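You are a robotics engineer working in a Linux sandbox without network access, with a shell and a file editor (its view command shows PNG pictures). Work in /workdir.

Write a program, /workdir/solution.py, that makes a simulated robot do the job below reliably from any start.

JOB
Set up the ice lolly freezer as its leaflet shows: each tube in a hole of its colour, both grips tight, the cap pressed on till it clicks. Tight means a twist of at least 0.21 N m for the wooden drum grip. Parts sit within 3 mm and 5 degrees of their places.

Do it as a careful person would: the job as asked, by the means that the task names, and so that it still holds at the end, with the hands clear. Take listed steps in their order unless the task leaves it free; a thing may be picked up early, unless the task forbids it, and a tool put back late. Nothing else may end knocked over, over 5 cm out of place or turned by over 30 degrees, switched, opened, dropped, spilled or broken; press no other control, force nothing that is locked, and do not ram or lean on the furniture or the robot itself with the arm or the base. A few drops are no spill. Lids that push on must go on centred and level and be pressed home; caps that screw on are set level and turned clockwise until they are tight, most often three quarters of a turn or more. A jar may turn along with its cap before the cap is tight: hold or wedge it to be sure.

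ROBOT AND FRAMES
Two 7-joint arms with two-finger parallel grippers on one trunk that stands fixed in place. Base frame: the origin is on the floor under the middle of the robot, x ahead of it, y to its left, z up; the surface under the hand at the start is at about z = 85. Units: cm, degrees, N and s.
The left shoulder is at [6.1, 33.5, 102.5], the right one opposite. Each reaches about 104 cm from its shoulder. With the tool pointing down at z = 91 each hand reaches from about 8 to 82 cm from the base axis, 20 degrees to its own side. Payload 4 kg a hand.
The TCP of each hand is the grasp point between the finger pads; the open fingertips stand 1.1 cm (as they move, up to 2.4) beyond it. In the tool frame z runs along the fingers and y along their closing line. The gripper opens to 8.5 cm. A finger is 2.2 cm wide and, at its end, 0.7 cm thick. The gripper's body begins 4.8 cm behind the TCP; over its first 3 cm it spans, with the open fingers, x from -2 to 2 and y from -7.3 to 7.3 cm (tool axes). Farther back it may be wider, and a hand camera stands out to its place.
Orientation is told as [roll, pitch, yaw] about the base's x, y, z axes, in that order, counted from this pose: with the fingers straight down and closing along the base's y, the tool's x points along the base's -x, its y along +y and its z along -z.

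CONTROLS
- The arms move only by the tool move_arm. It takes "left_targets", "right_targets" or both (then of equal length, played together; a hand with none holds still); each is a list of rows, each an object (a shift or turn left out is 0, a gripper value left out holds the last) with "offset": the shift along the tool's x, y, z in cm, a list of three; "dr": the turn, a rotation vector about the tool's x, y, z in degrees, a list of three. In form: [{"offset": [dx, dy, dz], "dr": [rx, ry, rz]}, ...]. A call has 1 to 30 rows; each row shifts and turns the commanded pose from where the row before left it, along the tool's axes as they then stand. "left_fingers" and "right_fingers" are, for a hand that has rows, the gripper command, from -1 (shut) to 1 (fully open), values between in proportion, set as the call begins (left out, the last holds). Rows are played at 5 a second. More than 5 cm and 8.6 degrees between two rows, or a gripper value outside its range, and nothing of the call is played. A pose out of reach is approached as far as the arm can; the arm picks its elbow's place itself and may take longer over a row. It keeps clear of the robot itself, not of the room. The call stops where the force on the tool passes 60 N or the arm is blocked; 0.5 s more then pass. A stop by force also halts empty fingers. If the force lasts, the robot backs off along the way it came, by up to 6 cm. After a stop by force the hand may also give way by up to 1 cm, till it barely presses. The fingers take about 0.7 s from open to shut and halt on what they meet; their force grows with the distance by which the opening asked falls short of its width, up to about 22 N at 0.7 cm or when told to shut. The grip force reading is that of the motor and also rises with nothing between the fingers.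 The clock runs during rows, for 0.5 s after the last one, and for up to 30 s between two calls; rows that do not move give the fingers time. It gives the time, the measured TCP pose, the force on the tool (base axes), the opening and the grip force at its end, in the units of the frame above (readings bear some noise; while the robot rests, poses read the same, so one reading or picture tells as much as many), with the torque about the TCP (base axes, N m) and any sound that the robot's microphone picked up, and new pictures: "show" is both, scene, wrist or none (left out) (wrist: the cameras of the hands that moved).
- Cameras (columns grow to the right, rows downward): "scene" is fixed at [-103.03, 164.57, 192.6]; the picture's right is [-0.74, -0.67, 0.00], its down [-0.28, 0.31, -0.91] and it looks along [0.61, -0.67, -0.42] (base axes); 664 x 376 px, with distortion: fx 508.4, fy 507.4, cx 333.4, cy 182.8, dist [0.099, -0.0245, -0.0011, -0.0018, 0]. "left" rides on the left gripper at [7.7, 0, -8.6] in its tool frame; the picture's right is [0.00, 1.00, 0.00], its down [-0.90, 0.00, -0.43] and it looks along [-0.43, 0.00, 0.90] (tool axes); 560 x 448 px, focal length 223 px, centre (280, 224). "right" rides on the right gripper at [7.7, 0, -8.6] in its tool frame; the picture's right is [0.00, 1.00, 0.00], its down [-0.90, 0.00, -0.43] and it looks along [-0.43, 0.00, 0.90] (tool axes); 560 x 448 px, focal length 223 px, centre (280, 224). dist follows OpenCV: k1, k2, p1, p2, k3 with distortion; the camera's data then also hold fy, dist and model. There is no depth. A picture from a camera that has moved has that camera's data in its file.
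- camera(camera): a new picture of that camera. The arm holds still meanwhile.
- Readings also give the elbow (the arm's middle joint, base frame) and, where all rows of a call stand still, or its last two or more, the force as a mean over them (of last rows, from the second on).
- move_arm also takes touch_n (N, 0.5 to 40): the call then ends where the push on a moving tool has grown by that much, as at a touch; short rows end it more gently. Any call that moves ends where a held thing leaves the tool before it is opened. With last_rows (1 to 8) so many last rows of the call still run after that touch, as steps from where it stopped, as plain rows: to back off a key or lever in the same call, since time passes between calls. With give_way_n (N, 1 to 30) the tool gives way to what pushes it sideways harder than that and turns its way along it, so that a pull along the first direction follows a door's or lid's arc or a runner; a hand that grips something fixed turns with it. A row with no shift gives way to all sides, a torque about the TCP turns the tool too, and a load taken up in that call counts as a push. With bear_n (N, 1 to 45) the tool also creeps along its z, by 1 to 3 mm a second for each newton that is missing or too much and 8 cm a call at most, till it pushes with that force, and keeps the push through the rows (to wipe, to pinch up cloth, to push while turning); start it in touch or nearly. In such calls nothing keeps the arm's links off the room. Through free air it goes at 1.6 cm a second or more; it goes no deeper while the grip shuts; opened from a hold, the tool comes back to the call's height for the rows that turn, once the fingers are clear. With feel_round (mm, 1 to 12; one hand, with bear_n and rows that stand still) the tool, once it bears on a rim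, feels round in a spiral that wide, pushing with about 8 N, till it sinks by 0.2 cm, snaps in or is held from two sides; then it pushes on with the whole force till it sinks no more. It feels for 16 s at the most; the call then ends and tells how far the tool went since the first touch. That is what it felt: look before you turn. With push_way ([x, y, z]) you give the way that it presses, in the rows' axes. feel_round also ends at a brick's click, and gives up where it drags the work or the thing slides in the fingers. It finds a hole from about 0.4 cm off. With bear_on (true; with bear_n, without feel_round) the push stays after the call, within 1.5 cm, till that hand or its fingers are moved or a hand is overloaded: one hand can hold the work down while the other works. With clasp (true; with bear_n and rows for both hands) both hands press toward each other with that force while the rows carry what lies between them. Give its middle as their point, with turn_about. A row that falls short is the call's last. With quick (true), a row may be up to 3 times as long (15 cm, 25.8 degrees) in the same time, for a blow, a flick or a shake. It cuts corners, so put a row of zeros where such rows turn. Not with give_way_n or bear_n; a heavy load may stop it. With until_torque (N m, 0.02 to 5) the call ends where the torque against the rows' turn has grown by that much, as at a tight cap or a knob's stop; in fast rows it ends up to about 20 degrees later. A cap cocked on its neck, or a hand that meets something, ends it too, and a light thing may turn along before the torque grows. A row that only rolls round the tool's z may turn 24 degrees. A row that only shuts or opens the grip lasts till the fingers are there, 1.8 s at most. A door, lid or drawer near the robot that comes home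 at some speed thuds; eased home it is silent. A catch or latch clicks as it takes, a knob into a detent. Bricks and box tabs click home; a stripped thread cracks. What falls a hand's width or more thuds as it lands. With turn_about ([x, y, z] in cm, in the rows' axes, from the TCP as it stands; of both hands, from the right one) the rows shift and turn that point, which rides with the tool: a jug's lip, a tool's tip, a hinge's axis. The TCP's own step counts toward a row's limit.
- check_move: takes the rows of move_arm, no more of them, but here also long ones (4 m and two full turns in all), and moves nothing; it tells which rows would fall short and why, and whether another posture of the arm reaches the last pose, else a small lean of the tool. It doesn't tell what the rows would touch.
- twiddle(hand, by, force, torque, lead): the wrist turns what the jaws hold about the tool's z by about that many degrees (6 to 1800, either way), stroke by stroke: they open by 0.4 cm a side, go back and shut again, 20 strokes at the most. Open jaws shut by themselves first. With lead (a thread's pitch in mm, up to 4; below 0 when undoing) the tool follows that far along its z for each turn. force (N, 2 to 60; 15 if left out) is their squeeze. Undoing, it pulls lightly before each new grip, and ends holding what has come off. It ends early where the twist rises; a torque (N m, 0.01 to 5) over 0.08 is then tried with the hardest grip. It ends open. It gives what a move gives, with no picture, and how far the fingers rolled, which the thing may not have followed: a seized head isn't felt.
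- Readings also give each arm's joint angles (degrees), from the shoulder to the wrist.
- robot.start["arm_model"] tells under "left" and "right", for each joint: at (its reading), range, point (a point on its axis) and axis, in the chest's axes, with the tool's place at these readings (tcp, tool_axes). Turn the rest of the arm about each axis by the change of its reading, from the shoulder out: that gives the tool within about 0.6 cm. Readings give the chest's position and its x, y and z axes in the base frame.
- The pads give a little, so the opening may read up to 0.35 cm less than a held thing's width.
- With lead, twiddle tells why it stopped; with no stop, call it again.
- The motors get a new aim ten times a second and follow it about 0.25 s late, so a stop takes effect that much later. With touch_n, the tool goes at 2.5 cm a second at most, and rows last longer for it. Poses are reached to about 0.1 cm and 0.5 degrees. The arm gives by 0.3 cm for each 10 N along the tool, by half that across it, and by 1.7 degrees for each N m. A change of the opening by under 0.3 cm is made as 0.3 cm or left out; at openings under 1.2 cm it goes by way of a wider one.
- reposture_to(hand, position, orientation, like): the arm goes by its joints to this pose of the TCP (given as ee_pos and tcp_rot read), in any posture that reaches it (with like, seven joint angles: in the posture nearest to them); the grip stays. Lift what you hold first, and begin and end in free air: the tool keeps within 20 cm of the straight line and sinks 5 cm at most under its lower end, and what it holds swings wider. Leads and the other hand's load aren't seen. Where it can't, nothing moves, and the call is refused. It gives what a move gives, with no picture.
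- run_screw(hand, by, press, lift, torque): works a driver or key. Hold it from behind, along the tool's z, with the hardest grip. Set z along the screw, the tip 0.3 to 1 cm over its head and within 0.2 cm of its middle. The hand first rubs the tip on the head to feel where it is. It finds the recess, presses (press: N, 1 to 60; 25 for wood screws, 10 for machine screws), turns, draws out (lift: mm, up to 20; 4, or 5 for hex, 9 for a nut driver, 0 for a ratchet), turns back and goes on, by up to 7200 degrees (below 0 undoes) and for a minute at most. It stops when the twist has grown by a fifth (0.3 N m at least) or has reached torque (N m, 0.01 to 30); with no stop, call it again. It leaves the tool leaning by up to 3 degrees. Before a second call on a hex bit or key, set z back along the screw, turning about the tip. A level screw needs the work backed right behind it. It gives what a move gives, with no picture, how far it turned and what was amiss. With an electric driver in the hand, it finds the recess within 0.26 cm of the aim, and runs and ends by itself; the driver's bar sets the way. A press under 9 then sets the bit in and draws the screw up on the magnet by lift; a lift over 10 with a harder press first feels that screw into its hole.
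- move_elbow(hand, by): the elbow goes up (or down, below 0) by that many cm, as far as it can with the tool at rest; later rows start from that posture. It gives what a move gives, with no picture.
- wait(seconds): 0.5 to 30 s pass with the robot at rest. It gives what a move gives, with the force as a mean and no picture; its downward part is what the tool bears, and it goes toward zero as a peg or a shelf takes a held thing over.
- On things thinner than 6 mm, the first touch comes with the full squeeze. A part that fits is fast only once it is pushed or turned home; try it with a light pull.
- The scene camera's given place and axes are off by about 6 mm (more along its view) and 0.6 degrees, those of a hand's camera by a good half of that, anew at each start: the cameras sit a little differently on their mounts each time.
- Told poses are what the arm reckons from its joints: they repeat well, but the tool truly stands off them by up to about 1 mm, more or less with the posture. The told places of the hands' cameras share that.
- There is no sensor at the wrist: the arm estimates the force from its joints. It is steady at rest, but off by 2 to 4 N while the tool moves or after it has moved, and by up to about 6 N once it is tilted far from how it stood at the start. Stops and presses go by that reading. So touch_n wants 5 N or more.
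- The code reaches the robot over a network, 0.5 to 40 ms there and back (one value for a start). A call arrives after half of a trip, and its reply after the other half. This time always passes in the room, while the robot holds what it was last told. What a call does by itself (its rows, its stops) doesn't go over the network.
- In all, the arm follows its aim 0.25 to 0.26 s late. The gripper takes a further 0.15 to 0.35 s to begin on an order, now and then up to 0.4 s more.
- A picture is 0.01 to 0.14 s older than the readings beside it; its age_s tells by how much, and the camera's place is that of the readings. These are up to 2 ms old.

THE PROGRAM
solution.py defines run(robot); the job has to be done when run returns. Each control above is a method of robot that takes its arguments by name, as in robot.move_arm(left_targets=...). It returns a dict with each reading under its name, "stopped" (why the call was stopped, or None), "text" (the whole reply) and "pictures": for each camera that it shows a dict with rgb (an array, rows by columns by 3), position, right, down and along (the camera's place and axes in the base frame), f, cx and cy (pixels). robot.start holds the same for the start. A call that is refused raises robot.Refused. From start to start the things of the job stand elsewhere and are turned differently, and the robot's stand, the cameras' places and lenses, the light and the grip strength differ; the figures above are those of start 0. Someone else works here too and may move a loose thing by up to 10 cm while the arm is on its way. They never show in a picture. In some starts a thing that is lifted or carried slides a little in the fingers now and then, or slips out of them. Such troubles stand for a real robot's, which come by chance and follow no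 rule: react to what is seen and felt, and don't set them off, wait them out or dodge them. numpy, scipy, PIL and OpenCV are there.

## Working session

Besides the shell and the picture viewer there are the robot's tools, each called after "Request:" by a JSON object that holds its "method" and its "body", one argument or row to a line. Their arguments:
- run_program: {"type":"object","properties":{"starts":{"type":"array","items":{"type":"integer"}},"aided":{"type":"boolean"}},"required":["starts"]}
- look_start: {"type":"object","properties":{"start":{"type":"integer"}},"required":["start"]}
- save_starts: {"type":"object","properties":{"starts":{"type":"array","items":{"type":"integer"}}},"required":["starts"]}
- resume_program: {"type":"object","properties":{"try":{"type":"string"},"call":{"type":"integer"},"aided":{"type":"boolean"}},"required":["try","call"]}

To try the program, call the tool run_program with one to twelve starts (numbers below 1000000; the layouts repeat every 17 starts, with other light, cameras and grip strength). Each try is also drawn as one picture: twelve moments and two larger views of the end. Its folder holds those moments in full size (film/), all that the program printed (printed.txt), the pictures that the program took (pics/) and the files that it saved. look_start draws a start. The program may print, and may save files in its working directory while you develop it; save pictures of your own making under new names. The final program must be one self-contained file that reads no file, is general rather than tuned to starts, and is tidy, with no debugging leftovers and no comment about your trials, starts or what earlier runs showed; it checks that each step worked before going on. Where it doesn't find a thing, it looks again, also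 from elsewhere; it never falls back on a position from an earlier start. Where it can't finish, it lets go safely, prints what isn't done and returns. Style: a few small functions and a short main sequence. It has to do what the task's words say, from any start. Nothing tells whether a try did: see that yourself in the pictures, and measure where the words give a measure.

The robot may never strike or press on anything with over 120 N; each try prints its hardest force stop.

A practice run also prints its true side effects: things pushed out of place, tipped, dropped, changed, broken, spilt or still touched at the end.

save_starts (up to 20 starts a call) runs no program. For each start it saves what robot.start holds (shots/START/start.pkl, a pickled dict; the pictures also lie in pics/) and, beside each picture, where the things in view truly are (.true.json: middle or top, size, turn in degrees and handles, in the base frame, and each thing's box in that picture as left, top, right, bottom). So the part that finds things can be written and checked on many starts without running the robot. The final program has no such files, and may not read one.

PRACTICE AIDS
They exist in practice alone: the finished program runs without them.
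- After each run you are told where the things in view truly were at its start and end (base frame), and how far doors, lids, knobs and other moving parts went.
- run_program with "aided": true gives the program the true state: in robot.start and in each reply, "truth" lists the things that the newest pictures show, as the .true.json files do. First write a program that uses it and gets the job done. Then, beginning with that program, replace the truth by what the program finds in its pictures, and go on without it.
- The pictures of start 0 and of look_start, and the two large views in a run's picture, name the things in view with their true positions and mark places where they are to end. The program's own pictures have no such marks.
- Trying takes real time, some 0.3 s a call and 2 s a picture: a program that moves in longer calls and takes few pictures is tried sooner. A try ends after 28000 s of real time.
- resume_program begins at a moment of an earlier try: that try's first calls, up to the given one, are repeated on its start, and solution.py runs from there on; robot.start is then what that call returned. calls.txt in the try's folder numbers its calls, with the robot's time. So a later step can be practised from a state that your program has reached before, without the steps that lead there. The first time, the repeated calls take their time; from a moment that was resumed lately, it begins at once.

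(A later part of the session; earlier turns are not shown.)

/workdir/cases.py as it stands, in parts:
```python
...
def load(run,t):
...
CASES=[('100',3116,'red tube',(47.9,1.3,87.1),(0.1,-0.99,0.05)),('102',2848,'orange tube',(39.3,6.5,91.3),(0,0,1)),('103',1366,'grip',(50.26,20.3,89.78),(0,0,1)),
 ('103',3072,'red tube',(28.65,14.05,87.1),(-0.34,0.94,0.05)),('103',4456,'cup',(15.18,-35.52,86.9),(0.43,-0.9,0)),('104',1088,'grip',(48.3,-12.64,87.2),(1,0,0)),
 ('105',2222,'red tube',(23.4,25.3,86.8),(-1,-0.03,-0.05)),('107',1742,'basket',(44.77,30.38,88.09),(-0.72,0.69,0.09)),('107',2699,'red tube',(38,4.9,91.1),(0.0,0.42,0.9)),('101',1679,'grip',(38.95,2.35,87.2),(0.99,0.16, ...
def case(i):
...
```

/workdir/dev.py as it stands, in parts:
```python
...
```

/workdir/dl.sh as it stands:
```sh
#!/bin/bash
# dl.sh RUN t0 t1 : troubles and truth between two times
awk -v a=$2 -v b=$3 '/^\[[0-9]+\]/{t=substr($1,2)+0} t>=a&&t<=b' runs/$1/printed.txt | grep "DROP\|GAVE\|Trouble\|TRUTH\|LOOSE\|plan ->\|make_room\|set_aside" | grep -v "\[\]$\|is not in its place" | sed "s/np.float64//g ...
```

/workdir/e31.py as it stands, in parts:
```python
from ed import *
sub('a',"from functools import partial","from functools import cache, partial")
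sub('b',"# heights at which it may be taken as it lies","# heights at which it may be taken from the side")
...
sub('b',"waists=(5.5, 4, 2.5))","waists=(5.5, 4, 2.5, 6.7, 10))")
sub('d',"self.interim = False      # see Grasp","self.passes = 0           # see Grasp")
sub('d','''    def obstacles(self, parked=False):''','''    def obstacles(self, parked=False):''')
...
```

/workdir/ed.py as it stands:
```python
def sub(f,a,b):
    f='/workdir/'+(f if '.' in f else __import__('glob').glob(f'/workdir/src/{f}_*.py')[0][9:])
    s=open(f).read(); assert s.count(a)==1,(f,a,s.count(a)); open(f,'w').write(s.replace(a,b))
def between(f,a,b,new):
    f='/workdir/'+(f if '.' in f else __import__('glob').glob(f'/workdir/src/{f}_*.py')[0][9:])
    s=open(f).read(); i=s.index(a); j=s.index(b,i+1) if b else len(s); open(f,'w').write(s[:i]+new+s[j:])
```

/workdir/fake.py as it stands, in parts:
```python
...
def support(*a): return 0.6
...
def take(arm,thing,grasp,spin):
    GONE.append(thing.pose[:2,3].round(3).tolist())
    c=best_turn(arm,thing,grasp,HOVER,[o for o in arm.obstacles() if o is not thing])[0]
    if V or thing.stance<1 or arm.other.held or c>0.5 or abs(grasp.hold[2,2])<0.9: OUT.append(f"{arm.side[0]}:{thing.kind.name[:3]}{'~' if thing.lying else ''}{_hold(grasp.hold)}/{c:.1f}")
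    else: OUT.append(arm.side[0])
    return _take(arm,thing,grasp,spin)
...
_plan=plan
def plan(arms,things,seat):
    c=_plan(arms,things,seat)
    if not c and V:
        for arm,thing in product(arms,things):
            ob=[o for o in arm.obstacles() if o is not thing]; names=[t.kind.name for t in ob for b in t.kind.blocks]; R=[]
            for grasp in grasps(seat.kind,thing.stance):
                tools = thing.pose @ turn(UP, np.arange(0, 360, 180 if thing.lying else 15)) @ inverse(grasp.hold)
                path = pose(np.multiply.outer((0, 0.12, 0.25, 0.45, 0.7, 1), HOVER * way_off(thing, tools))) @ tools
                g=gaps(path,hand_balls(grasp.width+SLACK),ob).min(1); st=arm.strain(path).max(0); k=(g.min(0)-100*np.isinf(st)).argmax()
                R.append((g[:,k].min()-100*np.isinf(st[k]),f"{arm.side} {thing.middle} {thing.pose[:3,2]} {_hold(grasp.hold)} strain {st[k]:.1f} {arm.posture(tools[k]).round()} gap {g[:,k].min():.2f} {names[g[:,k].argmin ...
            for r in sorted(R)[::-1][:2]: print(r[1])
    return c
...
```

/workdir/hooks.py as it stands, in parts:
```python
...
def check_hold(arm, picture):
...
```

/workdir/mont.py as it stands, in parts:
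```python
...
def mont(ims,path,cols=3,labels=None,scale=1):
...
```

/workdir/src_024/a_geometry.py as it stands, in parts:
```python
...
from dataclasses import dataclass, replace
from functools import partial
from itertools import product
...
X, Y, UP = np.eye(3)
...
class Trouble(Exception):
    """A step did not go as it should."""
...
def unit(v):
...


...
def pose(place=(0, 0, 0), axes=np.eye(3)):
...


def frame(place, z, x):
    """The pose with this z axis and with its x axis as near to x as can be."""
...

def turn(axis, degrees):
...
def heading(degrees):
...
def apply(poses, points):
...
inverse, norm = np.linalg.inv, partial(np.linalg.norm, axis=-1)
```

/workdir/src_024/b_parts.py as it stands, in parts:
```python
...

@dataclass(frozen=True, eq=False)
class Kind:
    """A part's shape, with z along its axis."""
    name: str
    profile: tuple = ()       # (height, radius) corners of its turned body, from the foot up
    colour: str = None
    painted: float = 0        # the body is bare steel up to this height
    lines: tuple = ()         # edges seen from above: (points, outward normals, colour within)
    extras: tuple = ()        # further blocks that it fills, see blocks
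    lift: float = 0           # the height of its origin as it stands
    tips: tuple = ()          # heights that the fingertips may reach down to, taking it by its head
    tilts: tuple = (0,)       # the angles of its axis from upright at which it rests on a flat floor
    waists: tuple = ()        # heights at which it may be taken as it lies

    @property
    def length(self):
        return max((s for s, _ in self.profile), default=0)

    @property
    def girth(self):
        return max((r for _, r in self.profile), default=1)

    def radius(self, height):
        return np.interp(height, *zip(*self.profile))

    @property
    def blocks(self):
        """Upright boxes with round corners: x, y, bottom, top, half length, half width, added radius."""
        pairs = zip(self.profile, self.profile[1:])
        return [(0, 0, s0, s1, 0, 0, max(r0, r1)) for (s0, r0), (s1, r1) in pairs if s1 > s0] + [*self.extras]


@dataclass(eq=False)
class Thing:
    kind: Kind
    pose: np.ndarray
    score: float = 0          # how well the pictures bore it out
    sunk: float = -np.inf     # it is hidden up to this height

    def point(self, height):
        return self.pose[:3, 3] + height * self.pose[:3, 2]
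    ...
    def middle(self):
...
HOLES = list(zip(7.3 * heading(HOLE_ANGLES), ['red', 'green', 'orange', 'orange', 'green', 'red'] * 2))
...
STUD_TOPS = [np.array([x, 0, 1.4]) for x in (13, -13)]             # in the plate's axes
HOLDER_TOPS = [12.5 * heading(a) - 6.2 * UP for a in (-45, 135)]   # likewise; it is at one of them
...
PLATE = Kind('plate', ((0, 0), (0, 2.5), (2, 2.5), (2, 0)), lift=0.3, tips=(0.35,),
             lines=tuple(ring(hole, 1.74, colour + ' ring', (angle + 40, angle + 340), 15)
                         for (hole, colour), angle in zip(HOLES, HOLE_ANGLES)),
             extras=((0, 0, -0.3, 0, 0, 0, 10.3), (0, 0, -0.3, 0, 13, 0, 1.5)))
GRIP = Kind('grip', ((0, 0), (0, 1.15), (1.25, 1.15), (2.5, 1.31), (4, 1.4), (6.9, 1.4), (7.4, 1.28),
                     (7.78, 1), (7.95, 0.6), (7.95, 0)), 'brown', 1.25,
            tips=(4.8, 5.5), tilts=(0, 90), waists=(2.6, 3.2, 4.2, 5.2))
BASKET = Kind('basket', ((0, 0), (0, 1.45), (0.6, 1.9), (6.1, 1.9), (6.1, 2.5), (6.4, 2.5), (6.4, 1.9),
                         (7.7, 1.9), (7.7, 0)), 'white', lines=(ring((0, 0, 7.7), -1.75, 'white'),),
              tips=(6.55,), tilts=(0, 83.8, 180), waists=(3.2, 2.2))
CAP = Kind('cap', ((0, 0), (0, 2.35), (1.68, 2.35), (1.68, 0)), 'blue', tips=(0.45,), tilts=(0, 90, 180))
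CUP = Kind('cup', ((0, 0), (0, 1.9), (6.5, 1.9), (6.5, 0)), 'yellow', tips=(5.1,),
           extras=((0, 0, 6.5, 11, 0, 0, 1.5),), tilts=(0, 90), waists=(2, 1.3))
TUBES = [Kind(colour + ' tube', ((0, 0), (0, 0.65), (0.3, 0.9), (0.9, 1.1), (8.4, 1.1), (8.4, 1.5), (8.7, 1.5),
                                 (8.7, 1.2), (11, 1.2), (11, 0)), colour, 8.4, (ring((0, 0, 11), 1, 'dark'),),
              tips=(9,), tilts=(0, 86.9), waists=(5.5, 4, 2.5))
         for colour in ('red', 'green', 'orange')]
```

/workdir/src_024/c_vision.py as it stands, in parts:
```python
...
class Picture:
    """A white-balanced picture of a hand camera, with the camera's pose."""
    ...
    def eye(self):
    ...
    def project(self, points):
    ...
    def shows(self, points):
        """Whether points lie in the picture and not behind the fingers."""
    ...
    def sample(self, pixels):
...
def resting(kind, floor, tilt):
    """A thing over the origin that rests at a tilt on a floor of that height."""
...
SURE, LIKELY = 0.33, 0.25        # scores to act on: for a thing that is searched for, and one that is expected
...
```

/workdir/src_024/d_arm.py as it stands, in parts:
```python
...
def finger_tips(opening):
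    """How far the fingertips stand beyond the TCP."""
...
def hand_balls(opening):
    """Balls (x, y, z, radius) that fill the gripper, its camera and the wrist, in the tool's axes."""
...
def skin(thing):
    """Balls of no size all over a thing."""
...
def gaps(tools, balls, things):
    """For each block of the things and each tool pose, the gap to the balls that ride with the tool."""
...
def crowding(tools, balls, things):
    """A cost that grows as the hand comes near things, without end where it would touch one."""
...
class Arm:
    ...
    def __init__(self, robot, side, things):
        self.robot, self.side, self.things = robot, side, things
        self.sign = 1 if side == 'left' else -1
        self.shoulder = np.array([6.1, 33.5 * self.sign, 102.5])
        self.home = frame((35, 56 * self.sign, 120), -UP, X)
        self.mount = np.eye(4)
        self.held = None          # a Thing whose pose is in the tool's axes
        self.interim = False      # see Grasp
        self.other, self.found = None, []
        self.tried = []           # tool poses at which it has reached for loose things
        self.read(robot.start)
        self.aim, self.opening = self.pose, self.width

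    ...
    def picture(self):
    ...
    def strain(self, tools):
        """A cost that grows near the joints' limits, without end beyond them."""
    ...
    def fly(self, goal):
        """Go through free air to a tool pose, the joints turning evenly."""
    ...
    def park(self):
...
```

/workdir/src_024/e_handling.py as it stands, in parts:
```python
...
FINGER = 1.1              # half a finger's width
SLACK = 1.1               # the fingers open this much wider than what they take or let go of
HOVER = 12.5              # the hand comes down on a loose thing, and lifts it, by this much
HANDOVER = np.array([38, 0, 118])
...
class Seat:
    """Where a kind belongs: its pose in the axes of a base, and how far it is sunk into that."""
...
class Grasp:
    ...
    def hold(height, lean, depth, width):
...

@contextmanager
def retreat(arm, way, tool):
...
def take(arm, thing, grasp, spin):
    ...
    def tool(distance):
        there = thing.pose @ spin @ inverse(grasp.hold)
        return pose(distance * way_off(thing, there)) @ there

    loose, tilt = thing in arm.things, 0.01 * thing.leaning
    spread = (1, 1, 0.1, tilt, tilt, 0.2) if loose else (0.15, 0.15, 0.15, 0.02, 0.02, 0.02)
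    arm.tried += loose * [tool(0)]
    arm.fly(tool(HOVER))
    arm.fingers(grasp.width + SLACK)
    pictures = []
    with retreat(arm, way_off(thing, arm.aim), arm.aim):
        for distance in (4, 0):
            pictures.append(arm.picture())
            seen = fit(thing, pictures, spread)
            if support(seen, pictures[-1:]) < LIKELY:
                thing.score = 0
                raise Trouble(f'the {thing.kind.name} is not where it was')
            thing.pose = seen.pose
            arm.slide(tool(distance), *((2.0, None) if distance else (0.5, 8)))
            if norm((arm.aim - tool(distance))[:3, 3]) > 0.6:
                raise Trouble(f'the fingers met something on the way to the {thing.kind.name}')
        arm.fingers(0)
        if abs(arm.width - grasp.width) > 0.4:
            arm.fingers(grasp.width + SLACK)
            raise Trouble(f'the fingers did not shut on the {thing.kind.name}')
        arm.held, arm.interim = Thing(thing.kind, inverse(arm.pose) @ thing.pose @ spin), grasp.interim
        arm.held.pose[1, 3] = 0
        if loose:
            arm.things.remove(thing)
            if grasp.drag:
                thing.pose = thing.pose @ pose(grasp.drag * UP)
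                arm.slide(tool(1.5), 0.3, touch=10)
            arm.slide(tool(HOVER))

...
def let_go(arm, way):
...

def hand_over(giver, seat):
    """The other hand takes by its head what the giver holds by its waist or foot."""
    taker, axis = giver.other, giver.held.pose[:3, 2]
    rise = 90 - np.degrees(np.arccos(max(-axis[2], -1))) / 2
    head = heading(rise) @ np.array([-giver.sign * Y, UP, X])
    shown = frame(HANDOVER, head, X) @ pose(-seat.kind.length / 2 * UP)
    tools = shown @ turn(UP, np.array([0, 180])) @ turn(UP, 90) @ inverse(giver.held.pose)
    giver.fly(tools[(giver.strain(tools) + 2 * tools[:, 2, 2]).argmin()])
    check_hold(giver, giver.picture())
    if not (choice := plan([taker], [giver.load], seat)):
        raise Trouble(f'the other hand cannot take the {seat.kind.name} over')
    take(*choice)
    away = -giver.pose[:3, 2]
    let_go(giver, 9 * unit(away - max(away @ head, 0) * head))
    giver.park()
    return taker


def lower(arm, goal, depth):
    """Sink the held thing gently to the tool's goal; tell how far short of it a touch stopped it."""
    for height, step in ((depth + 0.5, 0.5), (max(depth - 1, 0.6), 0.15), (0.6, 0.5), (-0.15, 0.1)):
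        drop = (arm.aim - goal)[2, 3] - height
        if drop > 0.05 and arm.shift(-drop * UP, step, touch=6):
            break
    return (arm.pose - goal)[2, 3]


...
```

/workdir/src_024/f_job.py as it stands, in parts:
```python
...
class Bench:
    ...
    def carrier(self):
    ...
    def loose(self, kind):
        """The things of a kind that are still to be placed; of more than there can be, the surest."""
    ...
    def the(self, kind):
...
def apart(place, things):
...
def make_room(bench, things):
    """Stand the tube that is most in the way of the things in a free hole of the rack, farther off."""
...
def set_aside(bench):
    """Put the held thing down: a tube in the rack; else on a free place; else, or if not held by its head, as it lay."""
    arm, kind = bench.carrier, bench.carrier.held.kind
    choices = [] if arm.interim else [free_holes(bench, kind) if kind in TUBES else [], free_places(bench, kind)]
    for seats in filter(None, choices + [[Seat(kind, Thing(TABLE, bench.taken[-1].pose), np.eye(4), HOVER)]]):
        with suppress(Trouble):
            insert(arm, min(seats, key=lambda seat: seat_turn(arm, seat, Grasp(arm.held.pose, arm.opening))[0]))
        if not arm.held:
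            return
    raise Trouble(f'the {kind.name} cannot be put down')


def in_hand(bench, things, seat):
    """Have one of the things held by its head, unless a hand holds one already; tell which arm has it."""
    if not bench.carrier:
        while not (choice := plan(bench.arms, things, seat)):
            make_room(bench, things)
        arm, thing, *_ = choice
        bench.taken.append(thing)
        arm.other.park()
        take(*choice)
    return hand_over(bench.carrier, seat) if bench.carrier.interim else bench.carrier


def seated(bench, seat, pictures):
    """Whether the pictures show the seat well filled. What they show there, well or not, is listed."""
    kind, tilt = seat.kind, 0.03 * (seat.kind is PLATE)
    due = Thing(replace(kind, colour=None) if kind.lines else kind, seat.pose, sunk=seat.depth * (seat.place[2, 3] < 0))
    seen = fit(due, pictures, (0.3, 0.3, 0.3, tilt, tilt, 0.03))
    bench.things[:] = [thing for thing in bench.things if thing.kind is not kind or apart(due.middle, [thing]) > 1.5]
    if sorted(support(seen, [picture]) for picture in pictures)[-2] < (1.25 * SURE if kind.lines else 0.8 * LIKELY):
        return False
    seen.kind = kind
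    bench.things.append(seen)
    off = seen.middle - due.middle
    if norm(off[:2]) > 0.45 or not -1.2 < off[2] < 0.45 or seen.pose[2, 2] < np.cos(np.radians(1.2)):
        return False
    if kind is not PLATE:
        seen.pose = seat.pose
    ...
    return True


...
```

```bash
cd /workdir && cat > e32.py <<'EOF'
from ed import *
sub('a',"from functools import partial","from functools import cache, partial")
sub('b',"""    waists: tuple = ()        # heights at which it may be taken as it lies
""","""    waists: tuple = ()        # heights at which it may be taken from the side, leaving its head free
    napes: tuple = ()         # and those that leave only its foot free
""")
sub('b',"waists=(2.6, 3.2, 4.2, 5.2))","waists=(2.6, 3.2, 4.2), napes=(5.2, 6.3))")
sub('b',"waists=(3.2, 2.2))","waists=(3.2, 2.2), napes=(4.5, 7.6))")
sub('b',"waists=(2, 1.3))","waists=(2, 1.3), napes=(3.6, 5.2))")
sub('b',"waists=(5.5, 4, 2.5))","waists=(5.5, 4, 2.5), napes=(6.7, 10.2))")
sub('d',"self.interim = False      # see Grasp","self.passes = 0           # see Grasp")
between('e','@dataclass\nclass Grasp','@contextmanager','''@dataclass(frozen=True, eq=False)
class Grasp:
    hold: np.ndarray          # the thing's pose in the tool's axes
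    width: float
    cost: float = 0
    passes: int = 0           # how often the thing has to change hands till it is held by its head
    sideways: bool = False    # the hand comes from the side, even if the thing stands
    drag: float = 0           # it is first drawn this far along its axis, out from under something


def hold_at(height, lean, depth, width):
    """The fingertips pass the axis by a depth at a height; the hand leans that far from the head's direction."""
    return pose((0, 0, finger_tips(width) - depth)) @ turn(Y, 180 - lean) @ pose(-height * UP)


def deepest(kind, stance, height, lean, dip=0):
    """How far the fingertips may pass the axis of a thing and keep off the floor."""
    cos, sin, _ = abs(heading(lean))
    if stance != LIES:
        return FINGER
    return (resting(kind, 0, kind.tilts[1]).point(height)[2] - 0.3 - dip - FINGER * cos) / sin


def by_head(kind, tips, lean, cost, depth=0.5):
    cos, sin, _ = abs(heading(lean))
    width = 2 * kind.radius(tips + 0.5)
    return Grasp(hold_at(tips + depth * cos + FINGER * sin, lean, depth, width), width, cost)


def by_foot(kind, lean):
    cos, sin, _ = abs(heading(lean))
    tips = min(2.8, kind.length - 0.45)
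    width = 2 * kind.radius(tips - 0.5)
    return Grasp(hold_at(tips - 0.5 * cos - FINGER * sin, 180 - lean, 0.5, width), width, 0.03 * abs(lean), 1)


def by_side(kind, stance, heights, leans, rolls):
    """The grasps across a kind in which the pads reach past its axis and keep off its flange."""
    for (rank, height), lean, roll in product(enumerate(heights), leans, rolls):
        cos, sin, _ = abs(heading(lean))
        radius = kind.radius(height)
        depth = min(1.5, deepest(kind, stance, height, lean, (radius + SLACK / 2 + 0.35) * abs(heading(roll)[1])))
        if depth > 0.25 and all(abs(s - height) * sin > FINGER + cos * np.sqrt(r ** 2 - radius ** 2)
                                for s, r in kind.profile if r > radius + 0.25):
            yield Grasp(hold_at(height, lean, depth, 2 * radius) @ turn(UP, roll), 2 * radius,
                        0.02 * abs(abs(lean) - 90) + 0.06 * abs(roll) + 0.25 * rank, 1 + (height in kind.napes), True)


@cache
def grasps(kind, stance=STANDS, awkward=False):
    """The usual ways to take a kind as it stands or lies, or the awkward ones."""
    slight, across = (0, 10, -10, 20, -20, 30, -30), (90, -90, 105, -105, -75, 120, -120, 135, -135)
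    if awkward:
        rolls = (0, 15, -15, 30, -30) if stance == LIES else (0,)
        return list(by_side(kind, stance, kind.waists + kind.napes, across + (75, 60, -60), rolls))
    if kind is PLATE:
        level = by_head(kind, kind.tips[0], 0, 0)
        return [replace(level, hold=level.hold @ turn(UP, spin)) for spin in range(0, 180, 15)]
    if stance == UPTURNED:
        return [by_foot(kind, lean) for lean in slight]
    if stance == STANDS:
        return [by_head(kind, tips, lean, 0.03 * abs(lean) + 0.3 * rank)
                for rank, tips in enumerate(kind.tips) for lean in slight]
    tips, waists = kind.tips[0], list(by_side(kind, LIES, kind.waists, across, (0, 15, -15)))
    heads = [by_head(kind, tips, lean, 0.04 * abs(lean), min(FINGER, deepest(kind, LIES, tips, lean)))
             for lean in (45, -45, 60, -60)]
    return waists + heads + [replace(grasp, cost=grasp.cost + 4, drag=drag) for grasp in waists for drag in (-3.5, 3.5)]


def way_off(thing, grasp, tools):
    """The direction in which the hand comes and leaves: upright at the end of an upright thing, else along itself."""
    return UP + 0 * tools[..., :3, 2] if abs(thing.pose[2, 2]) > 0.95 and not grasp.sideways else -tools[..., :3, 2]


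def best_turn(arm, thing, grasp, distance, obstacles, view=None):
    """The cost of the best tool pose round a thing, coming from a distance, and that pose's turn.

    The camera should be on the side toward view, where that point is given.
    """
    on_floor = (thing.lying or grasp.sideways) and not arm.other.held
    spins = np.arange(0, 360, 180 if thing.kind is PLATE or on_floor and thing.lying else 15)
    tools = thing.pose @ turn(UP, spins) @ inverse(grasp.hold)
    path = pose(np.multiply.outer((0, 0.12, 0.25, 0.45, 0.7, 1), distance * way_off(thing, grasp, tools))) @ tools
    side = -0.01 * X if view is None else 0.02 * (view - thing.middle) * (1, 1, 0)
    cost = arm.strain(path).max(0) + norm(side) - tools[:, :3, 0] @ side
    cost += 1.5 * sum(abs(tools - tool).max((1, 2)) < 0.6 for tool in arm.tried)
    free = np.isfinite(cost)
    if free.any():
        if on_floor:
            way_out = pose(grasp.drag * thing.pose[:3, 2]) @ path[2:]
            clear = gaps(way_out[:, free], skin(Thing(thing.kind, grasp.hold)), obstacles).min((0, 1)) > 0.1
            cost[free] += np.where(clear, 0, np.inf)
            path = np.concatenate([path, way_out]) if grasp.drag else path
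        cost[free] += crowding(path[:, free], hand_balls(grasp.width + SLACK), obstacles).max(0)
    return cost.min(), turn(UP, spins[cost.argmin()])


def seat_turn(arm, seat, grasp):
    return best_turn(arm, Thing(seat.kind, seat.pose), grasp, seat.hover, arm.things, seat.base.middle)


def plan(arms, choices, seat):
    """Of pairs of a thing and its grasps, the best arm, thing, grasp and turn for reaching the seat, if any."""
    @cache
    def onward(arm, grasp):
        if not grasp.passes:
            return grasp.cost + seat_turn(arm, seat, grasp)[0]
        last = arm.other if grasp.passes == 1 else arm
        return grasp.cost + 2 * (arm.side == 'left') + min(onward(last, final) for final in grasps(seat.kind))

    best, choice = np.inf, None
    for arm, (thing, ways) in product(arms, choices):
        obstacles = [other for other in arm.obstacles(parked=not arm.other.held) if other is not thing]
        for grasp in ways:
            if (rest := onward(arm, grasp) + 0.15 * arm.parked) < best:
                cost, spin = best_turn(arm, thing, grasp, HOVER, obstacles)
                if rest + cost < best:
                    best, choice = rest + cost, (arm, thing, grasp, spin)
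    return choice


''')
sub('e',"distance * way_off(thing, there)","distance * way_off(thing, grasp, there)")
sub('e',"way_off(thing, arm.aim)","way_off(thing, grasp, arm.aim)")
sub('e',"arm.held, arm.interim = Thing(thing.kind, inverse(arm.pose) @ thing.pose @ spin), grasp.interim","arm.held, arm.passes = Thing(thing.kind, inverse(arm.pose) @ thing.pose @ spin), grasp.passes")
sub('e',"if support(seen, pictures[-1:]) < LIKELY:","if support(seen, pictures[-1:]) < LIKELY * (0.8 if thing.leaning else 1):")
between('e','def hand_over','def lower','''def hand_over(giver, seat):
    """The other hand takes what the giver holds by the end that is free, its head or its foot."""
    taker, end = giver.other, STANDS if giver.passes == 1 else UPTURNED
    rise = 90 - np.degrees(np.arccos(max(-end * giver.held.pose[2, 2], -1))) / 2
    out = heading(rise) @ np.array([-giver.sign * Y, UP, X])
    shown = frame(HANDOVER, end * out, X) @ pose(-seat.kind.length / 2 * UP)
    tools = shown @ turn(UP, np.arange(0, 360, 15)) @ inverse(giver.held.pose)
    giver.fly(tools[(giver.strain(tools) + 2 * tools[:, 2, 2]).argmin()])
    check_hold(giver, giver.picture())
    if not (choice := plan([taker], [(giver.load, grasps(seat.kind, end))], seat)):
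        raise Trouble(f'the other hand cannot take the {seat.kind.name} over')
    take(*choice)
    away = -giver.pose[:3, 2]
    let_go(giver, 9 * unit(away - max(away @ out, 0) * out))
    giver.park()


''')
sub('e',"tools = shown @ turn(UP, np.arange(0, 360, 15)) @ inverse(giver.held.pose)","tools = shown @ turn(UP, np.array([90, 270])) @ inverse(giver.held.pose)")
between('f','def in_hand','def seated','''def choose(bench, things, seat):
    """The plan for taking one of the things: in a usual way, in an awkward one, or after making room."""
    while True:
        for awkward in (False, True):
            if choice := plan(bench.arms, [(thing, grasps(seat.kind, thing.stance, awkward)) for thing in things], seat):
                return choice
        make_room(bench, things)


def in_hand(bench, things, seat):
    """Have one of the things held by its head, unless a hand holds one already; tell which arm has it."""
    if not bench.carrier:
        arm, thing, grasp, spin = choose(bench, things, seat)
        bench.taken.append(thing)
        arm.other.park()
        take(arm, thing, grasp, spin)
    while bench.carrier.passes:
        hand_over(bench.carrier, seat)
    return bench.carrier


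''')
sub('f',"[] if arm.interim else","[] if arm.passes else")
EOF
python e32.py && grep -n "interim" src/*.py hooks.py fake.py drops.py; sed -i 's/^def plan(arms,things,seat):/def plan(arms,things,seat,V=False):/' fake.py; sed -i "s/{'~' if thing.lying else ''}{_hold(grasp.hold)}/{'~' if thing.lying else ''}{_hold(grasp.hold)}{'*'*(grasp.passes==2)}/" fake.py
export OMP_NUM_THREADS=1 && (python fake.py 0 1 2 3 4 5 6 7 8 > n1.txt 2>&1 & python fake.py 9 10 11 12 13 14 15 16 > n2.txt 2>&1; wait); diff <(cat base1.txt base2.txt | sed 's/ cpu.*//') <(cat n1.txt n2.txt | sed 's/ cpu.*//') | cut -c1-240
```

```text
10a11
> solution:579: UserWarning: Gimbal lock detected. Setting third angle to zero since it is not possible to uniquely determine all angles.
12c13
< 5 l r:gri~-90/0.5 l:gri0/0.4 r(RACK) r:gri~90/0.8 l:gri-30/1.9 l l l l l>1.2 l l l l l l l l r r
---
> 5 l r:gri~-90/0.5 l:gri0/0.4 r:gri~105*/1.1 l:gri180/0.1 r:gri~0/0.2 l l l l l>1.2 l l l l l l l l r r
26c27
< 12 l r:gri~-75/0.5 l:gri0/0.3 r:gri~105/0.5 l:gri-30/1.2 l l:cap0/0.6 l l l>1.2 l l l r:gre~90/0.6 l:gre0/0.1 r:gre~-90/0.6 l:gre0/0.1 l l l l l
---
> 12 l r:gri~-75/0.5 l:gri0/0.3 r:gri~90/1.1 l:gri0/1.2 l l:cap0/0.6 l l l>1.2 l l l r:gre~90/0.6 l:gre0/0.1 r:gre~-90/0.6 l:gre0/0.1 l l l l l
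```

```bash
cd /workdir && cat > u9.py <<'EOF'
from cases import *
for i in range(len(CASES)):
    b,th=case(i); k=th.kind; plate=b.the(PLATE)
    seat={GRIP:Seat(k,plate,pose(STUD_TOPS[0]-0.9*UP),0.9),BASKET:Seat(k,plate,pose(-4.1*UP),6.1),CUP:Seat(k,plate,pose(HOLDER_TOPS[0]-2.25*UP),2.25)}.get(k) or Seat(k,plate,pose([h for h,c in HOLES if c==k.colour and apart(apply(plate.pose,h[None])[0],b.placed)>1][0]-8.4*UP),8.4)
    out=[]
    for awk in (False,True):
        t0=time.process_time(); c=plan(b.arms,[(th,grasps(k,th.stance,awk))],seat)
        if c:
            arm,_,g,spin=c; tool=th.pose@spin@inverse(g.hold); pads=inverse(g.hold)@np.r_[0,0,finger_tips(g.width)-0.5,1]
            out.append(f"{arm.side} h{pads[2]:.1f} lean{np.degrees(np.arccos(-g.hold[2,2])):.0f} passes{g.passes} drag{g.drag} tilt{np.degrees(np.arccos(-tool[2,2])):.0f} cost {best_turn(arm,th,g,HOVER,[o for o in arm.obstacles() if o is not th])[0]:.1f} ({time.process_time()-t0:.1f}s)")
        else: out.append(f'- ({time.process_time()-t0:.1f}s)')
    print(CASES[i][:4],out,flush=True)
EOF
export OMP_NUM_THREADS=1; python u9.py
```

```text
('100', 3116, 'red tube', (47.9, 1.3, 87.1)) ['- (2.6s)', '- (1.6s)']
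('102', 2848, 'orange tube', (39.3, 6.5, 91.3)) ['- (0.5s)', 'right h5.2 lean60 passes1 drag0 tilt60 cost 0.4 (1.7s)']
('103', 1366, 'grip', (50.26, 20.3, 89.78)) ['- (1.0s)', '- (2.9s)']
('103', 3072, 'red tube', (28.65, 14.05, 87.1)) ['- (3.0s)', '- (1.8s)']
('103', 4456, 'cup', (15.18, -35.52, 86.9)) ['right h6.3 lean60 passes0 drag0 tilt30 cost 0.5 (0.4s)', 'right h2.1 lean60 passes1 drag0 tilt33 cost 0.5 (0.6s)']
('104', 1088, 'grip', (48.3, -12.64, 87.2)) ['right h2.6 lean90 passes1 drag0 tilt0 cost 0.8 (1.0s)', 'right h2.6 lean90 passes1 drag0 tilt0 cost 0.8 (1.0s)']
('105', 2222, 'red tube', (23.4, 25.3, 86.8)) ['right h2.5 lean90 passes1 drag0 tilt3 cost 0.7 (0.8s)', 'right h2.5 lean90 passes1 drag0 tilt3 cost 0.7 (1.0s)']
('107', 1742, 'basket', (44.77, 30.38, 88.09)) ['- (2.1s)', 'left h7.6 lean90 passes2 drag0 tilt30 cost 0.6 (1.6s)']
('107', 2699, 'red tube', (38, 4.9, 91.1)) ['- (0.5s)', 'right h5.5 lean90 passes1 drag0 tilt69 cost 0.1 (1.2s)']
('101', 1679, 'grip', (38.95, 2.35, 87.2)) ['right h2.5 lean75 passes1 drag0 tilt15 cost 1.4 (1.7s)', 'right h2.5 lean75 passes1 drag0 tilt15 cost 1.4 (2.3s)']
```

```bash
cd /workdir && cat > u10.py <<'EOF'
from cases import *
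b=load('024_start105',2222); k=TUBES[0]; plate=b.the(PLATE)
seat=Seat(k,plate,pose([h for h,c in HOLES if c==k.colour and apart(apply(plate.pose,h[None])[0],b.placed)>1][0]-8.4*UP),8.4)
np.set_printoptions(precision=2)
for th in b.things:
    if norm(th.middle[:2]-(23,25))<12: print(th.kind.name,th.middle,th.score,th.pose[:3,:3].T.ravel())
th=b.loose(k)[0]
for awk in (False,True):
    c=plan(b.arms,[(th,grasps(k,th.stance,awk))],seat); print(c and (c[0].side,c[2].cost,c[2].passes))
EOF
export OMP_NUM_THREADS=1; python u10.py
```

```text
red tube [23.35 25.28 86.85] 0.5840344350049846 [ 0.02 -0.   -1.    0.04 -1.    0.   -1.   -0.04 -0.02]
red tube [23.42 24.62 87.07] 0.46507094671101723 [ 0.19  0.2  -0.96 -0.07 -0.97 -0.22 -0.98  0.11 -0.17]
None
('right', 1.0, 2)
```

```bash
cd /workdir && for s in 100 101 102 103 104 105 107; do awk '/DROP/{d=$0} /TRUTH/&&!/\[\]$/{t=$0} /LOOSE/&&!/\[\]$/{l=$0} /GAVE UP/{print FILENAME; print "   " d; print "   " t; print "   " l; print "   " $0; t=""; l=""}' runs/024_start$s/printed.txt | sed "s/np.float64//g; s/  */ /g" | cut -c1-170; done
```

```text
runs/024_start100/printed.txt
 [2606] DROP green tube [ 32.72 -6.52 106.92]
 [3070] TRUTH right [((47.8, 1.4, 87.1), 87)]
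 [3070] LOOSE right ['red tube [48.01 1.33 87.17] ax[ 0.08 -1. 0.05] s0.52']
 [3116] GAVE UP set_part red tube
runs/024_start100/printed.txt
 [2606] DROP green tube [ 32.72 -6.52 106.92]
 [3883] TRUTH right [((33.1, -39.6, 1.3), 87)]
 
 [3929] GAVE UP set_part green tube
runs/024_start101/printed.txt
 [457] DROP grip [ 40.42 2.49 110.86]
 
 [1626] LOOSE right ['grip [50.4 -4.63 89.89] ax[ 0.09 -0.23 -0.97] s0.26']
 [1679] GAVE UP set_part grip
runs/024_start102/printed.txt
 [1885] DROP orange tube [ 35.3 0.42 115.35]
 [1986] TRUTH right [((35.2, -27.5, 86.3), 87)]
 [1986] LOOSE right ['orange tube [ 35.21 -27.45 86.38] ax[-0.02 -1. 0.04] s0.70']
 [2848] GAVE UP set_part orange tube
runs/024_start103/printed.txt
 [316] DROP grip [ 48.31 13.95 107.42]
 
 [1316] LOOSE right ['grip [50.26 20.31 89.78] ax[0. 0. 1.] s0.43']
 [1366] GAVE UP set_part grip
runs/024_start103/printed.txt
 [1533] DROP basket [21.42 72.7 99.24]
 [2002] TRUTH left [((27.9, 93.2, 87.3), 84)]
 [2063] LOOSE right ['basket [17.7 8. 88.07] ax[0.03 0.99 0.1 ] s0.36']
 [2116] GAVE UP set_part basket
runs/024_start103/printed.txt
 [2138] DROP red tube [ 30.38 12.24 107.38]
 [3023] TRUTH right [((28.7, 14.1, 87.1), 87)]
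 [3023] LOOSE right ['red tube [28.61 14. 87.18] ax[-0.34 0.94 0.05] s0.46']
 [3072] GAVE UP set_part red tube
runs/024_start103/printed.txt
 [3773] DROP cup [ 41.71 -12.42 94.3 ]
 [4408] TRUTH right [((16.2, -37.4, 86.9), 89)]
 [4408] LOOSE right ['cup [ 15.21 -35.54 86.97] ax[ 0.42 -0.91 -0.02] s0.58']
 [4456] GAVE UP set_part cup
runs/024_start104/printed.txt
 [358] DROP grip [ 37.34 4.8 114.11]
 
 [1025] LOOSE right ['grip [ 48.28 -12.63 87.2 ] ax[ 1. -0.02 -0.01] s0.57', 'grip [ 58.02 -35.86 88.51] ax[ 0.1 -0.73 -0.67] s0.22']
 [1088] GAVE UP set_part grip
runs/024_start104/printed.txt
 [358] DROP grip [ 37.34 4.8 114.11]
 [1566] TRUTH left [((22.3, 8.5, 87.2), 90)]
 [1768] LOOSE right ['grip [ 48.28 -12.64 87.2 ] ax[ 1. -0.02 -0. ] s0.64', 'grip [ 57.82 -30.8 89.01] ax[ 0.15 0.41 -0.9 ] s0.12']
 [1825] GAVE UP set_part grip
runs/024_start105/printed.txt
 [1291] DROP red tube [ 31.73 4.51 106.16]
 [2176] TRUTH right [((23.5, 25.3, 86.7), 94)]
 [2176] LOOSE right ['red tube [23.35 25.28 86.85] ax[-1. -0.04 -0.02] s0.58']
 [2222] GAVE UP set_part red tube
runs/024_start105/printed.txt
 [2244] DROP green tube [ 38.58 16.63 117.39]
 [3126] TRUTH right [((13.6, 19.5, 75.3), 87)]
 
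 [3172] GAVE UP set_part green tube
runs/024_start105/printed.txt
 [3368] DROP orange tube [38. 2.99 94.63]
 [3904] TRUTH right [((37.7, 3.3, 93.9), 30)]
 [3316] LOOSE right ['orange tube [38.69 1.88 91.28] ax[-0.2 0.27 0.94] s0.26']
 [3960] GAVE UP set_part orange tube
runs/024_start105/printed.txt
 [4067] DROP cup [ 38.09 3.37 107.03]
 [4726] TRUTH right [((9.4, 12.5, 75.8), 90)]
 [4586] LOOSE right ['cup [ 55.56 -26.57 87.01] ax[1. 0.01 0.04] s0.27']
 [4774] GAVE UP set_part cup
runs/024_start107/printed.txt
 [1050] DROP basket [ 28.27 46.53 114.37]
 [1695] TRUTH right [((44.8, 30.3, 88.1), 84)]
 [1695] LOOSE right ['basket [44.76 30.36 88.1 ] ax[-0.72 0.69 0.09] s0.67']
 [1742] GAVE UP set_part basket
runs/024_start107/printed.txt
 [1762] DROP red tube [ 38.39 1.9 116.04]
 [2651] TRUTH right [((38.0, 4.9, 91.1), 25)]
 
 [2699] GAVE UP set_part red tube
runs/024_start107/printed.txt
 [2750] DROP green tube [ 24.36 -23.1 95.81]
 [3795] TRUTH right [((-1.7, -9.8, 75.3), 87)]
 [3650] LOOSE right ['orange tube [ 51.26 -25.01 86.46] ax[-1. 0.03 0.01] s0.34']
 [3853] GAVE UP set_part orange tube
```

```bash
cd /workdir && ./dl.sh 024_start103 3770 4460 170 | head -40; awk '/^\[[0-9]+\]/{t=substr($1,2)+0} t>=3870&&t<=3925' runs/024_start103/printed.txt | grep -v "^        " | cut -c1-200 | tail -22
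```

```text
[3773] DROP cup [ 41.71 -12.42 94.3 ]
!the cup has left the fingers
[3818] TRUTH left [((16.2, -37.4, 86.9), 89)]
[3878] TRUTH right [((16.2, -37.4, 86.9), 89)]
[3878] LOOSE right ['cup [ 15.18 -35.52 86.98] ax[ 0.43 -0.9 -0.02] s0.61']
[3878] plan -> None (2.2s)
[3878] make_room 
!the next part is not in sight and in reach
[3948] TRUTH left [((16.2, -37.4, 86.9), 89)]
[3948] LOOSE left ['cup [ 15.18 -35.52 86.98] ax[ 0.43 -0.9 -0.02] s0.61']
[4010] TRUTH right [((16.2, -37.4, 86.9), 89)]
[4010] LOOSE right ['cup [ 15.22 -35.52 86.99] ax[ 0.42 -0.91 -0.03] s0.57']
[4010] plan -> None (2.6s)
[4010] make_room 
!the next part is not in sight and in reach
[4087] TRUTH left [((16.2, -37.4, 86.9), 89)]
[4087] LOOSE left ['cup [ 15.22 -35.52 86.99] ax[ 0.42 -0.91 -0.03] s0.57']
[4149] TRUTH right [((16.2, -37.4, 86.9), 89)]
[4149] LOOSE right ['cup [ 15.17 -35.56 86.93] ax[ 0.44 -0.9 -0.01] s0.56']
[4149] plan -> None (2.3s)
[4149] make_room 
!the next part is not in sight and in reach
[4222] TRUTH left [((16.2, -37.4, 86.9), 89)]
[4222] LOOSE left ['cup [ 15.17 -35.56 86.93] ax[ 0.44 -0.9 -0.01] s0.56']
[4280] TRUTH right [((16.2, -37.4, 86.9), 89)]
[4280] LOOSE right ['cup [ 15.15 -35.57 86.92] ax[ 0.44 -0.9 -0.01] s0.59']
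[4280] plan -> None (2.2s)
[4280] make_room 
!the next part is not in sight and in reach
[4351] TRUTH left [((16.2, -37.4, 86.9), 89)]
[4351] LOOSE left ['cup [ 15.15 -35.57 86.92] ax[ 0.44 -0.9 -0.01] s0.59']
[4408] TRUTH right [((16.2, -37.4, 86.9), 89)]
[4408] LOOSE right ['cup [ 15.21 -35.54 86.97] ax[ 0.42 -0.91 -0.02] s0.58']
[4408] plan -> None (2.5s)
[4408] make_room 
!the next part is not in sight and in reach
[4456] GAVE UP set_part cup
[3870]     r move_a 6  [ 42.27 -35.8  115.47] F [ 0.   1.5 -0.1] w 8.51 q [19  7 28 80 -3 94  8]
[3871]     r move_e 0  [ 42.27 -35.79 115.47] F [-0.1  1.5 -0.1] w 8.51 q [19  7 28 80 -3 94  8]
[3873]     r move_a 7  [ 42.24 -11.65 115.47] F [-1.   0.2  0.1] w 8.51 q [ 41  15  15  69  -4  96 -27]
[3876]     r move_a 6  [ 40.52  10.36 114.87] F [0.5 0.8 0.4] w 8.51 q [ 57  32  12  45  -6  99 -48]
[3878] survey -> right
[3878] TRUTH right [((16.2, -37.4, 86.9), 89)]
[3878] LOOSE right ['cup [ 15.18 -35.52  86.98] ax[ 0.43 -0.9  -0.02] s0.61']
[3878] install ======== cup
[3878] plan -> None (2.2s)
[3878] make_room 
Trouble: the next part is not in sight and in reach
[3913]     r move_a 23  [ 34.86 -55.97 120.  ] F [-0.1  0.  -0.1] w 8.51 q [-16   8  29  70  -4 102  44]
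[3914]     l move_e 0  [ 34.93  55.97 120.11] F [ 0.  -0.2 -0.8] w 8.51 q [-16   9  28  69  -4 103  43]
[3917]     l move_a 14  [ 40.27  10.3  110.74] F [ 0.1  1.6 -1. ] w 8.51 q [ 53  24   4  72  22 101 -25]
[3920]     l move_a 7  [ 36.16  20.45 106.44] F [-0.6  1.2 -1.1] w 8.51 q [ 36 -18  10 124   6  44  -5]
[3923]     l move_a 7  [ 45.16  24.59 110.3 ] F [-0.2  0.  -2.9] w 8.51 q [ 16  21  34  79 -33 102  40]
[3923]   fit#144 cup [49.01 14.59 93.41] ax[-0. -0.  1.] s0.05 moved [-0.15 -0.14 -0.  ] [-0.  0. -0.] pics [446, 447, 448]
[3923] seated -> False (0.0s)
Trouble: the cup is not in its place
[3924]     l move_a 1 {'left_fingers': 1.0} [ 45.15  24.6  110.27] F [ 0.4 -0.1 -2.5] w 8.51 q [ 16  21  34  79 -33 102  40]
```

```bash
cd /workdir && cat > u10.py <<'EOF'
from cases import *
b=load('024_start103',4456); k=CUP; plate=b.the(PLATE)
np.set_printoptions(precision=2)
for th in b.things:
    if th not in b.placed: print(th.kind.name,th.middle,round(th.score,2),th.pose[:3,:3].T.ravel())
th=b.loose(k)[0]
for top in HOLDER_TOPS:
  seat=Seat(k,plate,pose(top-2.25*UP),2.25); print(seat.pose[:3,3])
  for arm in b.arms: print(arm.side,[round(seat_turn(arm,seat,g)[0],1) for g in grasps(k)])
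  for awk in (False,True):
    c=plan(b.arms,[(th,grasps(k,th.stance,awk))],seat); print(c and (c[0].side,c[2].cost,c[2].passes))
EOF
export OMP_NUM_THREADS=1; python u10.py
```

```text
table [0. 0. 0.] 1 [1. 0. 0. 0. 1. 0. 0. 0. 1.]
cap [24.22 41.66 86.64] 0.79 [ 1.  0.  0. -0.  1.  0.  0.  0.  1.]
cup [ 15.21 -35.54  86.97] 0.58 [-0.01  0.02 -1.    0.91  0.42 -0.    0.42 -0.91 -0.02]
grip [50.23 20.34 89.77] 0.52 [ 1.    0.03  0.   -0.03  1.    0.    0.    0.    1.  ]
red tube [28.62 14.08 87.27] 0.41 [-0.03  0.07 -1.   -0.94 -0.34  0.   -0.34  0.94  0.07]
orange tube [28.57 -4.87 91.3 ] 0.34 [ 1. -0.  0.  0.  1.  0.  0.  0.  1.]
orange tube [28.53 -0.73 91.3 ] 0.34 [ 1.    0.02  0.   -0.02  1.    0.    0.    0.    1.  ]
orange tube [ 28.61 -13.13  91.3 ] 0.33 [ 1.   -0.02  0.    0.02  1.    0.    0.    0.    1.  ]
basket [ 17.91 -10.31  87.82] 0.29 [ 0.   -0.1  -1.    1.    0.04  0.    0.04 -0.99  0.1 ]
rack [28.45 -5.71 90.4 ] 0.87 [ 1.    0.01  0.   -0.01  1.    0.    0.    0.    1.  ]
[27.44 27.39 90.18]
left [np.float64(0.1), np.float64(0.2), np.float64(0.3), np.float64(0.4), np.float64(0.9), np.float64(inf), np.float64(inf)]
right [np.float64(inf), np.float64(inf), np.float64(inf), np.float64(inf), np.float64(inf), np.float64(inf), np.float64(inf)]
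('right', 2.4, 0)
('right', 1.5, 1)
[49.02 14.78 90.16]
left [np.float64(0.6), np.float64(0.5), np.float64(0.6), np.float64(1.7), np.float64(inf), np.float64(inf), np.float64(inf)]
right [np.float64(inf), np.float64(inf), np.float64(inf), np.float64(inf), np.float64(inf), np.float64(inf), np.float64(inf)]
None
('right', 1.5, 1)
```

View /workdir/runs/024_start103/film.png

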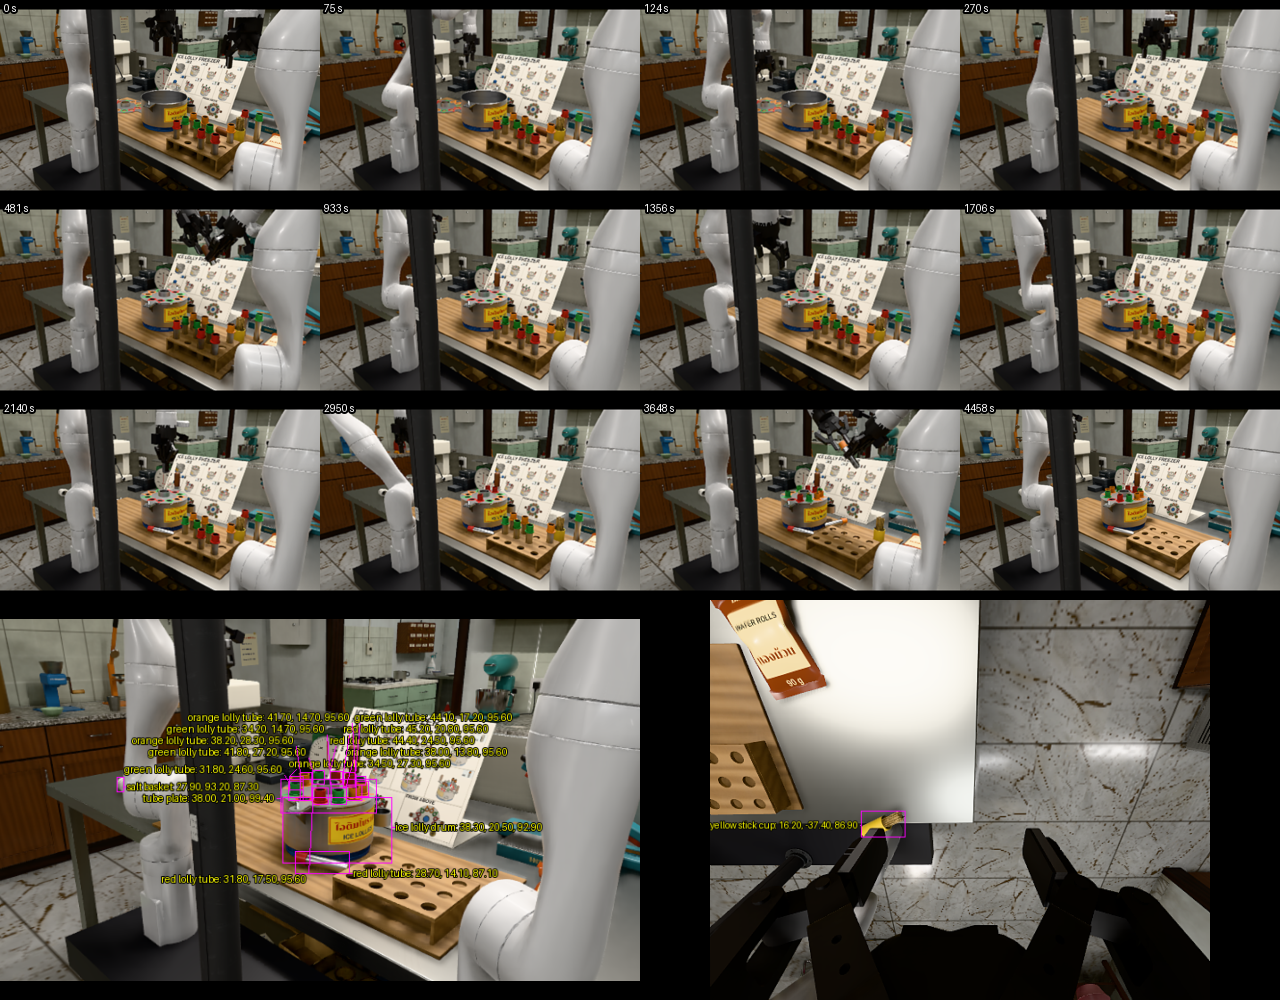

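```bash
cd /workdir && ls shots | tr '\n' ' '; ls shots/0 shots/0/pics; python - <<'EOF'
import json,glob,collections,numpy as np
D=collections.defaultdict(list)
for f in glob.glob('/workdir/shots/*/pics/*.true.json'):
    j=json.load(open(f)); j=j if isinstance(j,list) else j.get('things',j)
    for t in j: D[t['name']].append(t)
for n,ts in D.items():
    c=np.array([t.get('centre') or t.get('top') for t in ts]); print(n,len(ts),c.min(0),c.max(0),ts[0].get('size'))
EOF
ls sv | head -40 | tr '\n' ' '
```

```text
0 1 10 11 12 13 14 15 16 2 3 4 5 6 7 8 9 shots/0:
pics
start.pkl

shots/0/pics:
000_left.json
000_left.png
000_left.true.json
000_right.json
000_right.png
000_right.true.json
000_scene.json
000_scene.png
000_scene.true.json
ice lolly drum 51 [34.9  8.  92.9] [46.7 28.  92.9] [29.2, 21.4, 14.2]
tube plate 51 [40.3 36.  86.9] [50.5 59.5 86.9] [29.0, 20.6, 2.3]
red lolly tube 204 [ 21.7 -33.2  86.3] [55.   7.5 91.3] [3.0, 3.0, 11.0]
green lolly tube 204 [ 16.8 -32.3  86.1] [51.3  7.5 91.3] [3.0, 3.0, 11.0]
orange lolly tube 204 [ 26.9 -37.2  86.3] [57.   7.5 91.3] [3.0, 3.0, 11.0]
salt basket 51 [20.7 40.  87.2] [34.9 67.8 89.6] [5.0, 5.0, 7.7]
yellow stick cup 51 [ 38.7 -28.7  91.3] [56.2 -7.  91.3] [3.8, 3.8, 11.0]
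0.pkl 1.pkl 10.pkl 11.pkl 12.pkl 13.pkl 14.pkl 15.pkl 16.pkl 2.pkl 3.pkl 4.pkl 5.pkl 6.pkl 7.pkl 8.pkl 9.pkl f0.pkl f1.pkl f10.pkl f11.pkl f12.pkl f13.pkl f14.pkl f15.pkl f16.pkl f2.pkl f3.pkl f4.pkl f5.pkl f6.pkl f7.pkl f8.pkl f9.pkl mL0.pkl mL1.pkl mL10.pkl mL11.pkl mL12.pkl mL13.pkl 
```

```bash
cd /workdir && cat mont.py; python - <<'EOF'
import pickle
d=pickle.load(open('/workdir/sv/0.pkl','rb')); print(type(d), d.keys() if isinstance(d,dict) else len(d))
x=d if not isinstance(d,dict) else list(d.values())[0]
print(type(x), len(x), type(x[0]), x[0].keys() if isinstance(x[0],dict) else x[0][:1])
EOF
```

```text
import cv2,numpy as np
def mont(ims,path,cols=3,labels=None,scale=1):
    ims=[cv2.resize(np.ascontiguousarray(i),None,fx=scale,fy=scale,interpolation=cv2.INTER_CUBIC if scale>1 else cv2.INTER_AREA) for i in ims]
    h=max(i.shape[0] for i in ims); w=max(i.shape[1] for i in ims)
    rows=(len(ims)+cols-1)//cols
    out=np.zeros((rows*h,cols*w,3),np.uint8)
    for k,i in enumerate(ims):
        if i.ndim==2: i=np.dstack([i]*3)
        out[k//cols*h:k//cols*h+i.shape[0],k%cols*w:k%cols*w+i.shape[1]]=i
        if labels: cv2.putText(out,str(labels[k]),(k%cols*w+3,k//cols*h+14),0,0.5,(255,0,255),1)
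    cv2.imwrite(path,out[...,::-1])
<class 'tuple'> 2
<class 'tuple'> 2 <class 'dict'> dict_keys(['startL', 'startR', 'R0', 'R1', 'R2', 'R3', 'R4', 'L0', 'L1', 'L2', 'L3', 'L4', 'C0', 'C1', 'C2', 'S0', 'S1'])
```

```bash
cd /workdir && cat > u11.py <<'EOF'
from dev import *
ims=[]
for n in range(17):
    d=pickle.load(open(f'/workdir/shots/{n}/start.pkl','rb'))['pictures']
    # top-down resampling at table height, both hands
    out=[]
    x,y=np.arange(100,5,-0.5),np.arange(105,-60,-0.5)
    g=np.stack(np.meshgrid(x,y,85.0,indexing='ij'),-1)[:,:,0]
    p=Picture(d['left'],np.eye(4)); q=Picture(d['right'],np.eye(4))
    a=p.sample(p.project(g))*p.shows(g)[...,None]; b=q.sample(q.project(g))*q.shows(g)[...,None]
    im=np.where((g[...,1:2]>0)&p.shows(g)[...,None]|~q.shows(g)[...,None],a,b)
    im=(im.clip(0,1)*255).astype(np.uint8).copy()
    for xx in (50,60,70): cv2.line(im,(0,2*(100-xx)),(330,2*(100-xx)),(255,0,255),1)
    ims.append(im)
mont(ims,'o1.png',4,list(range(17)))
EOF
python u11.py
```

```text
(no output)
```

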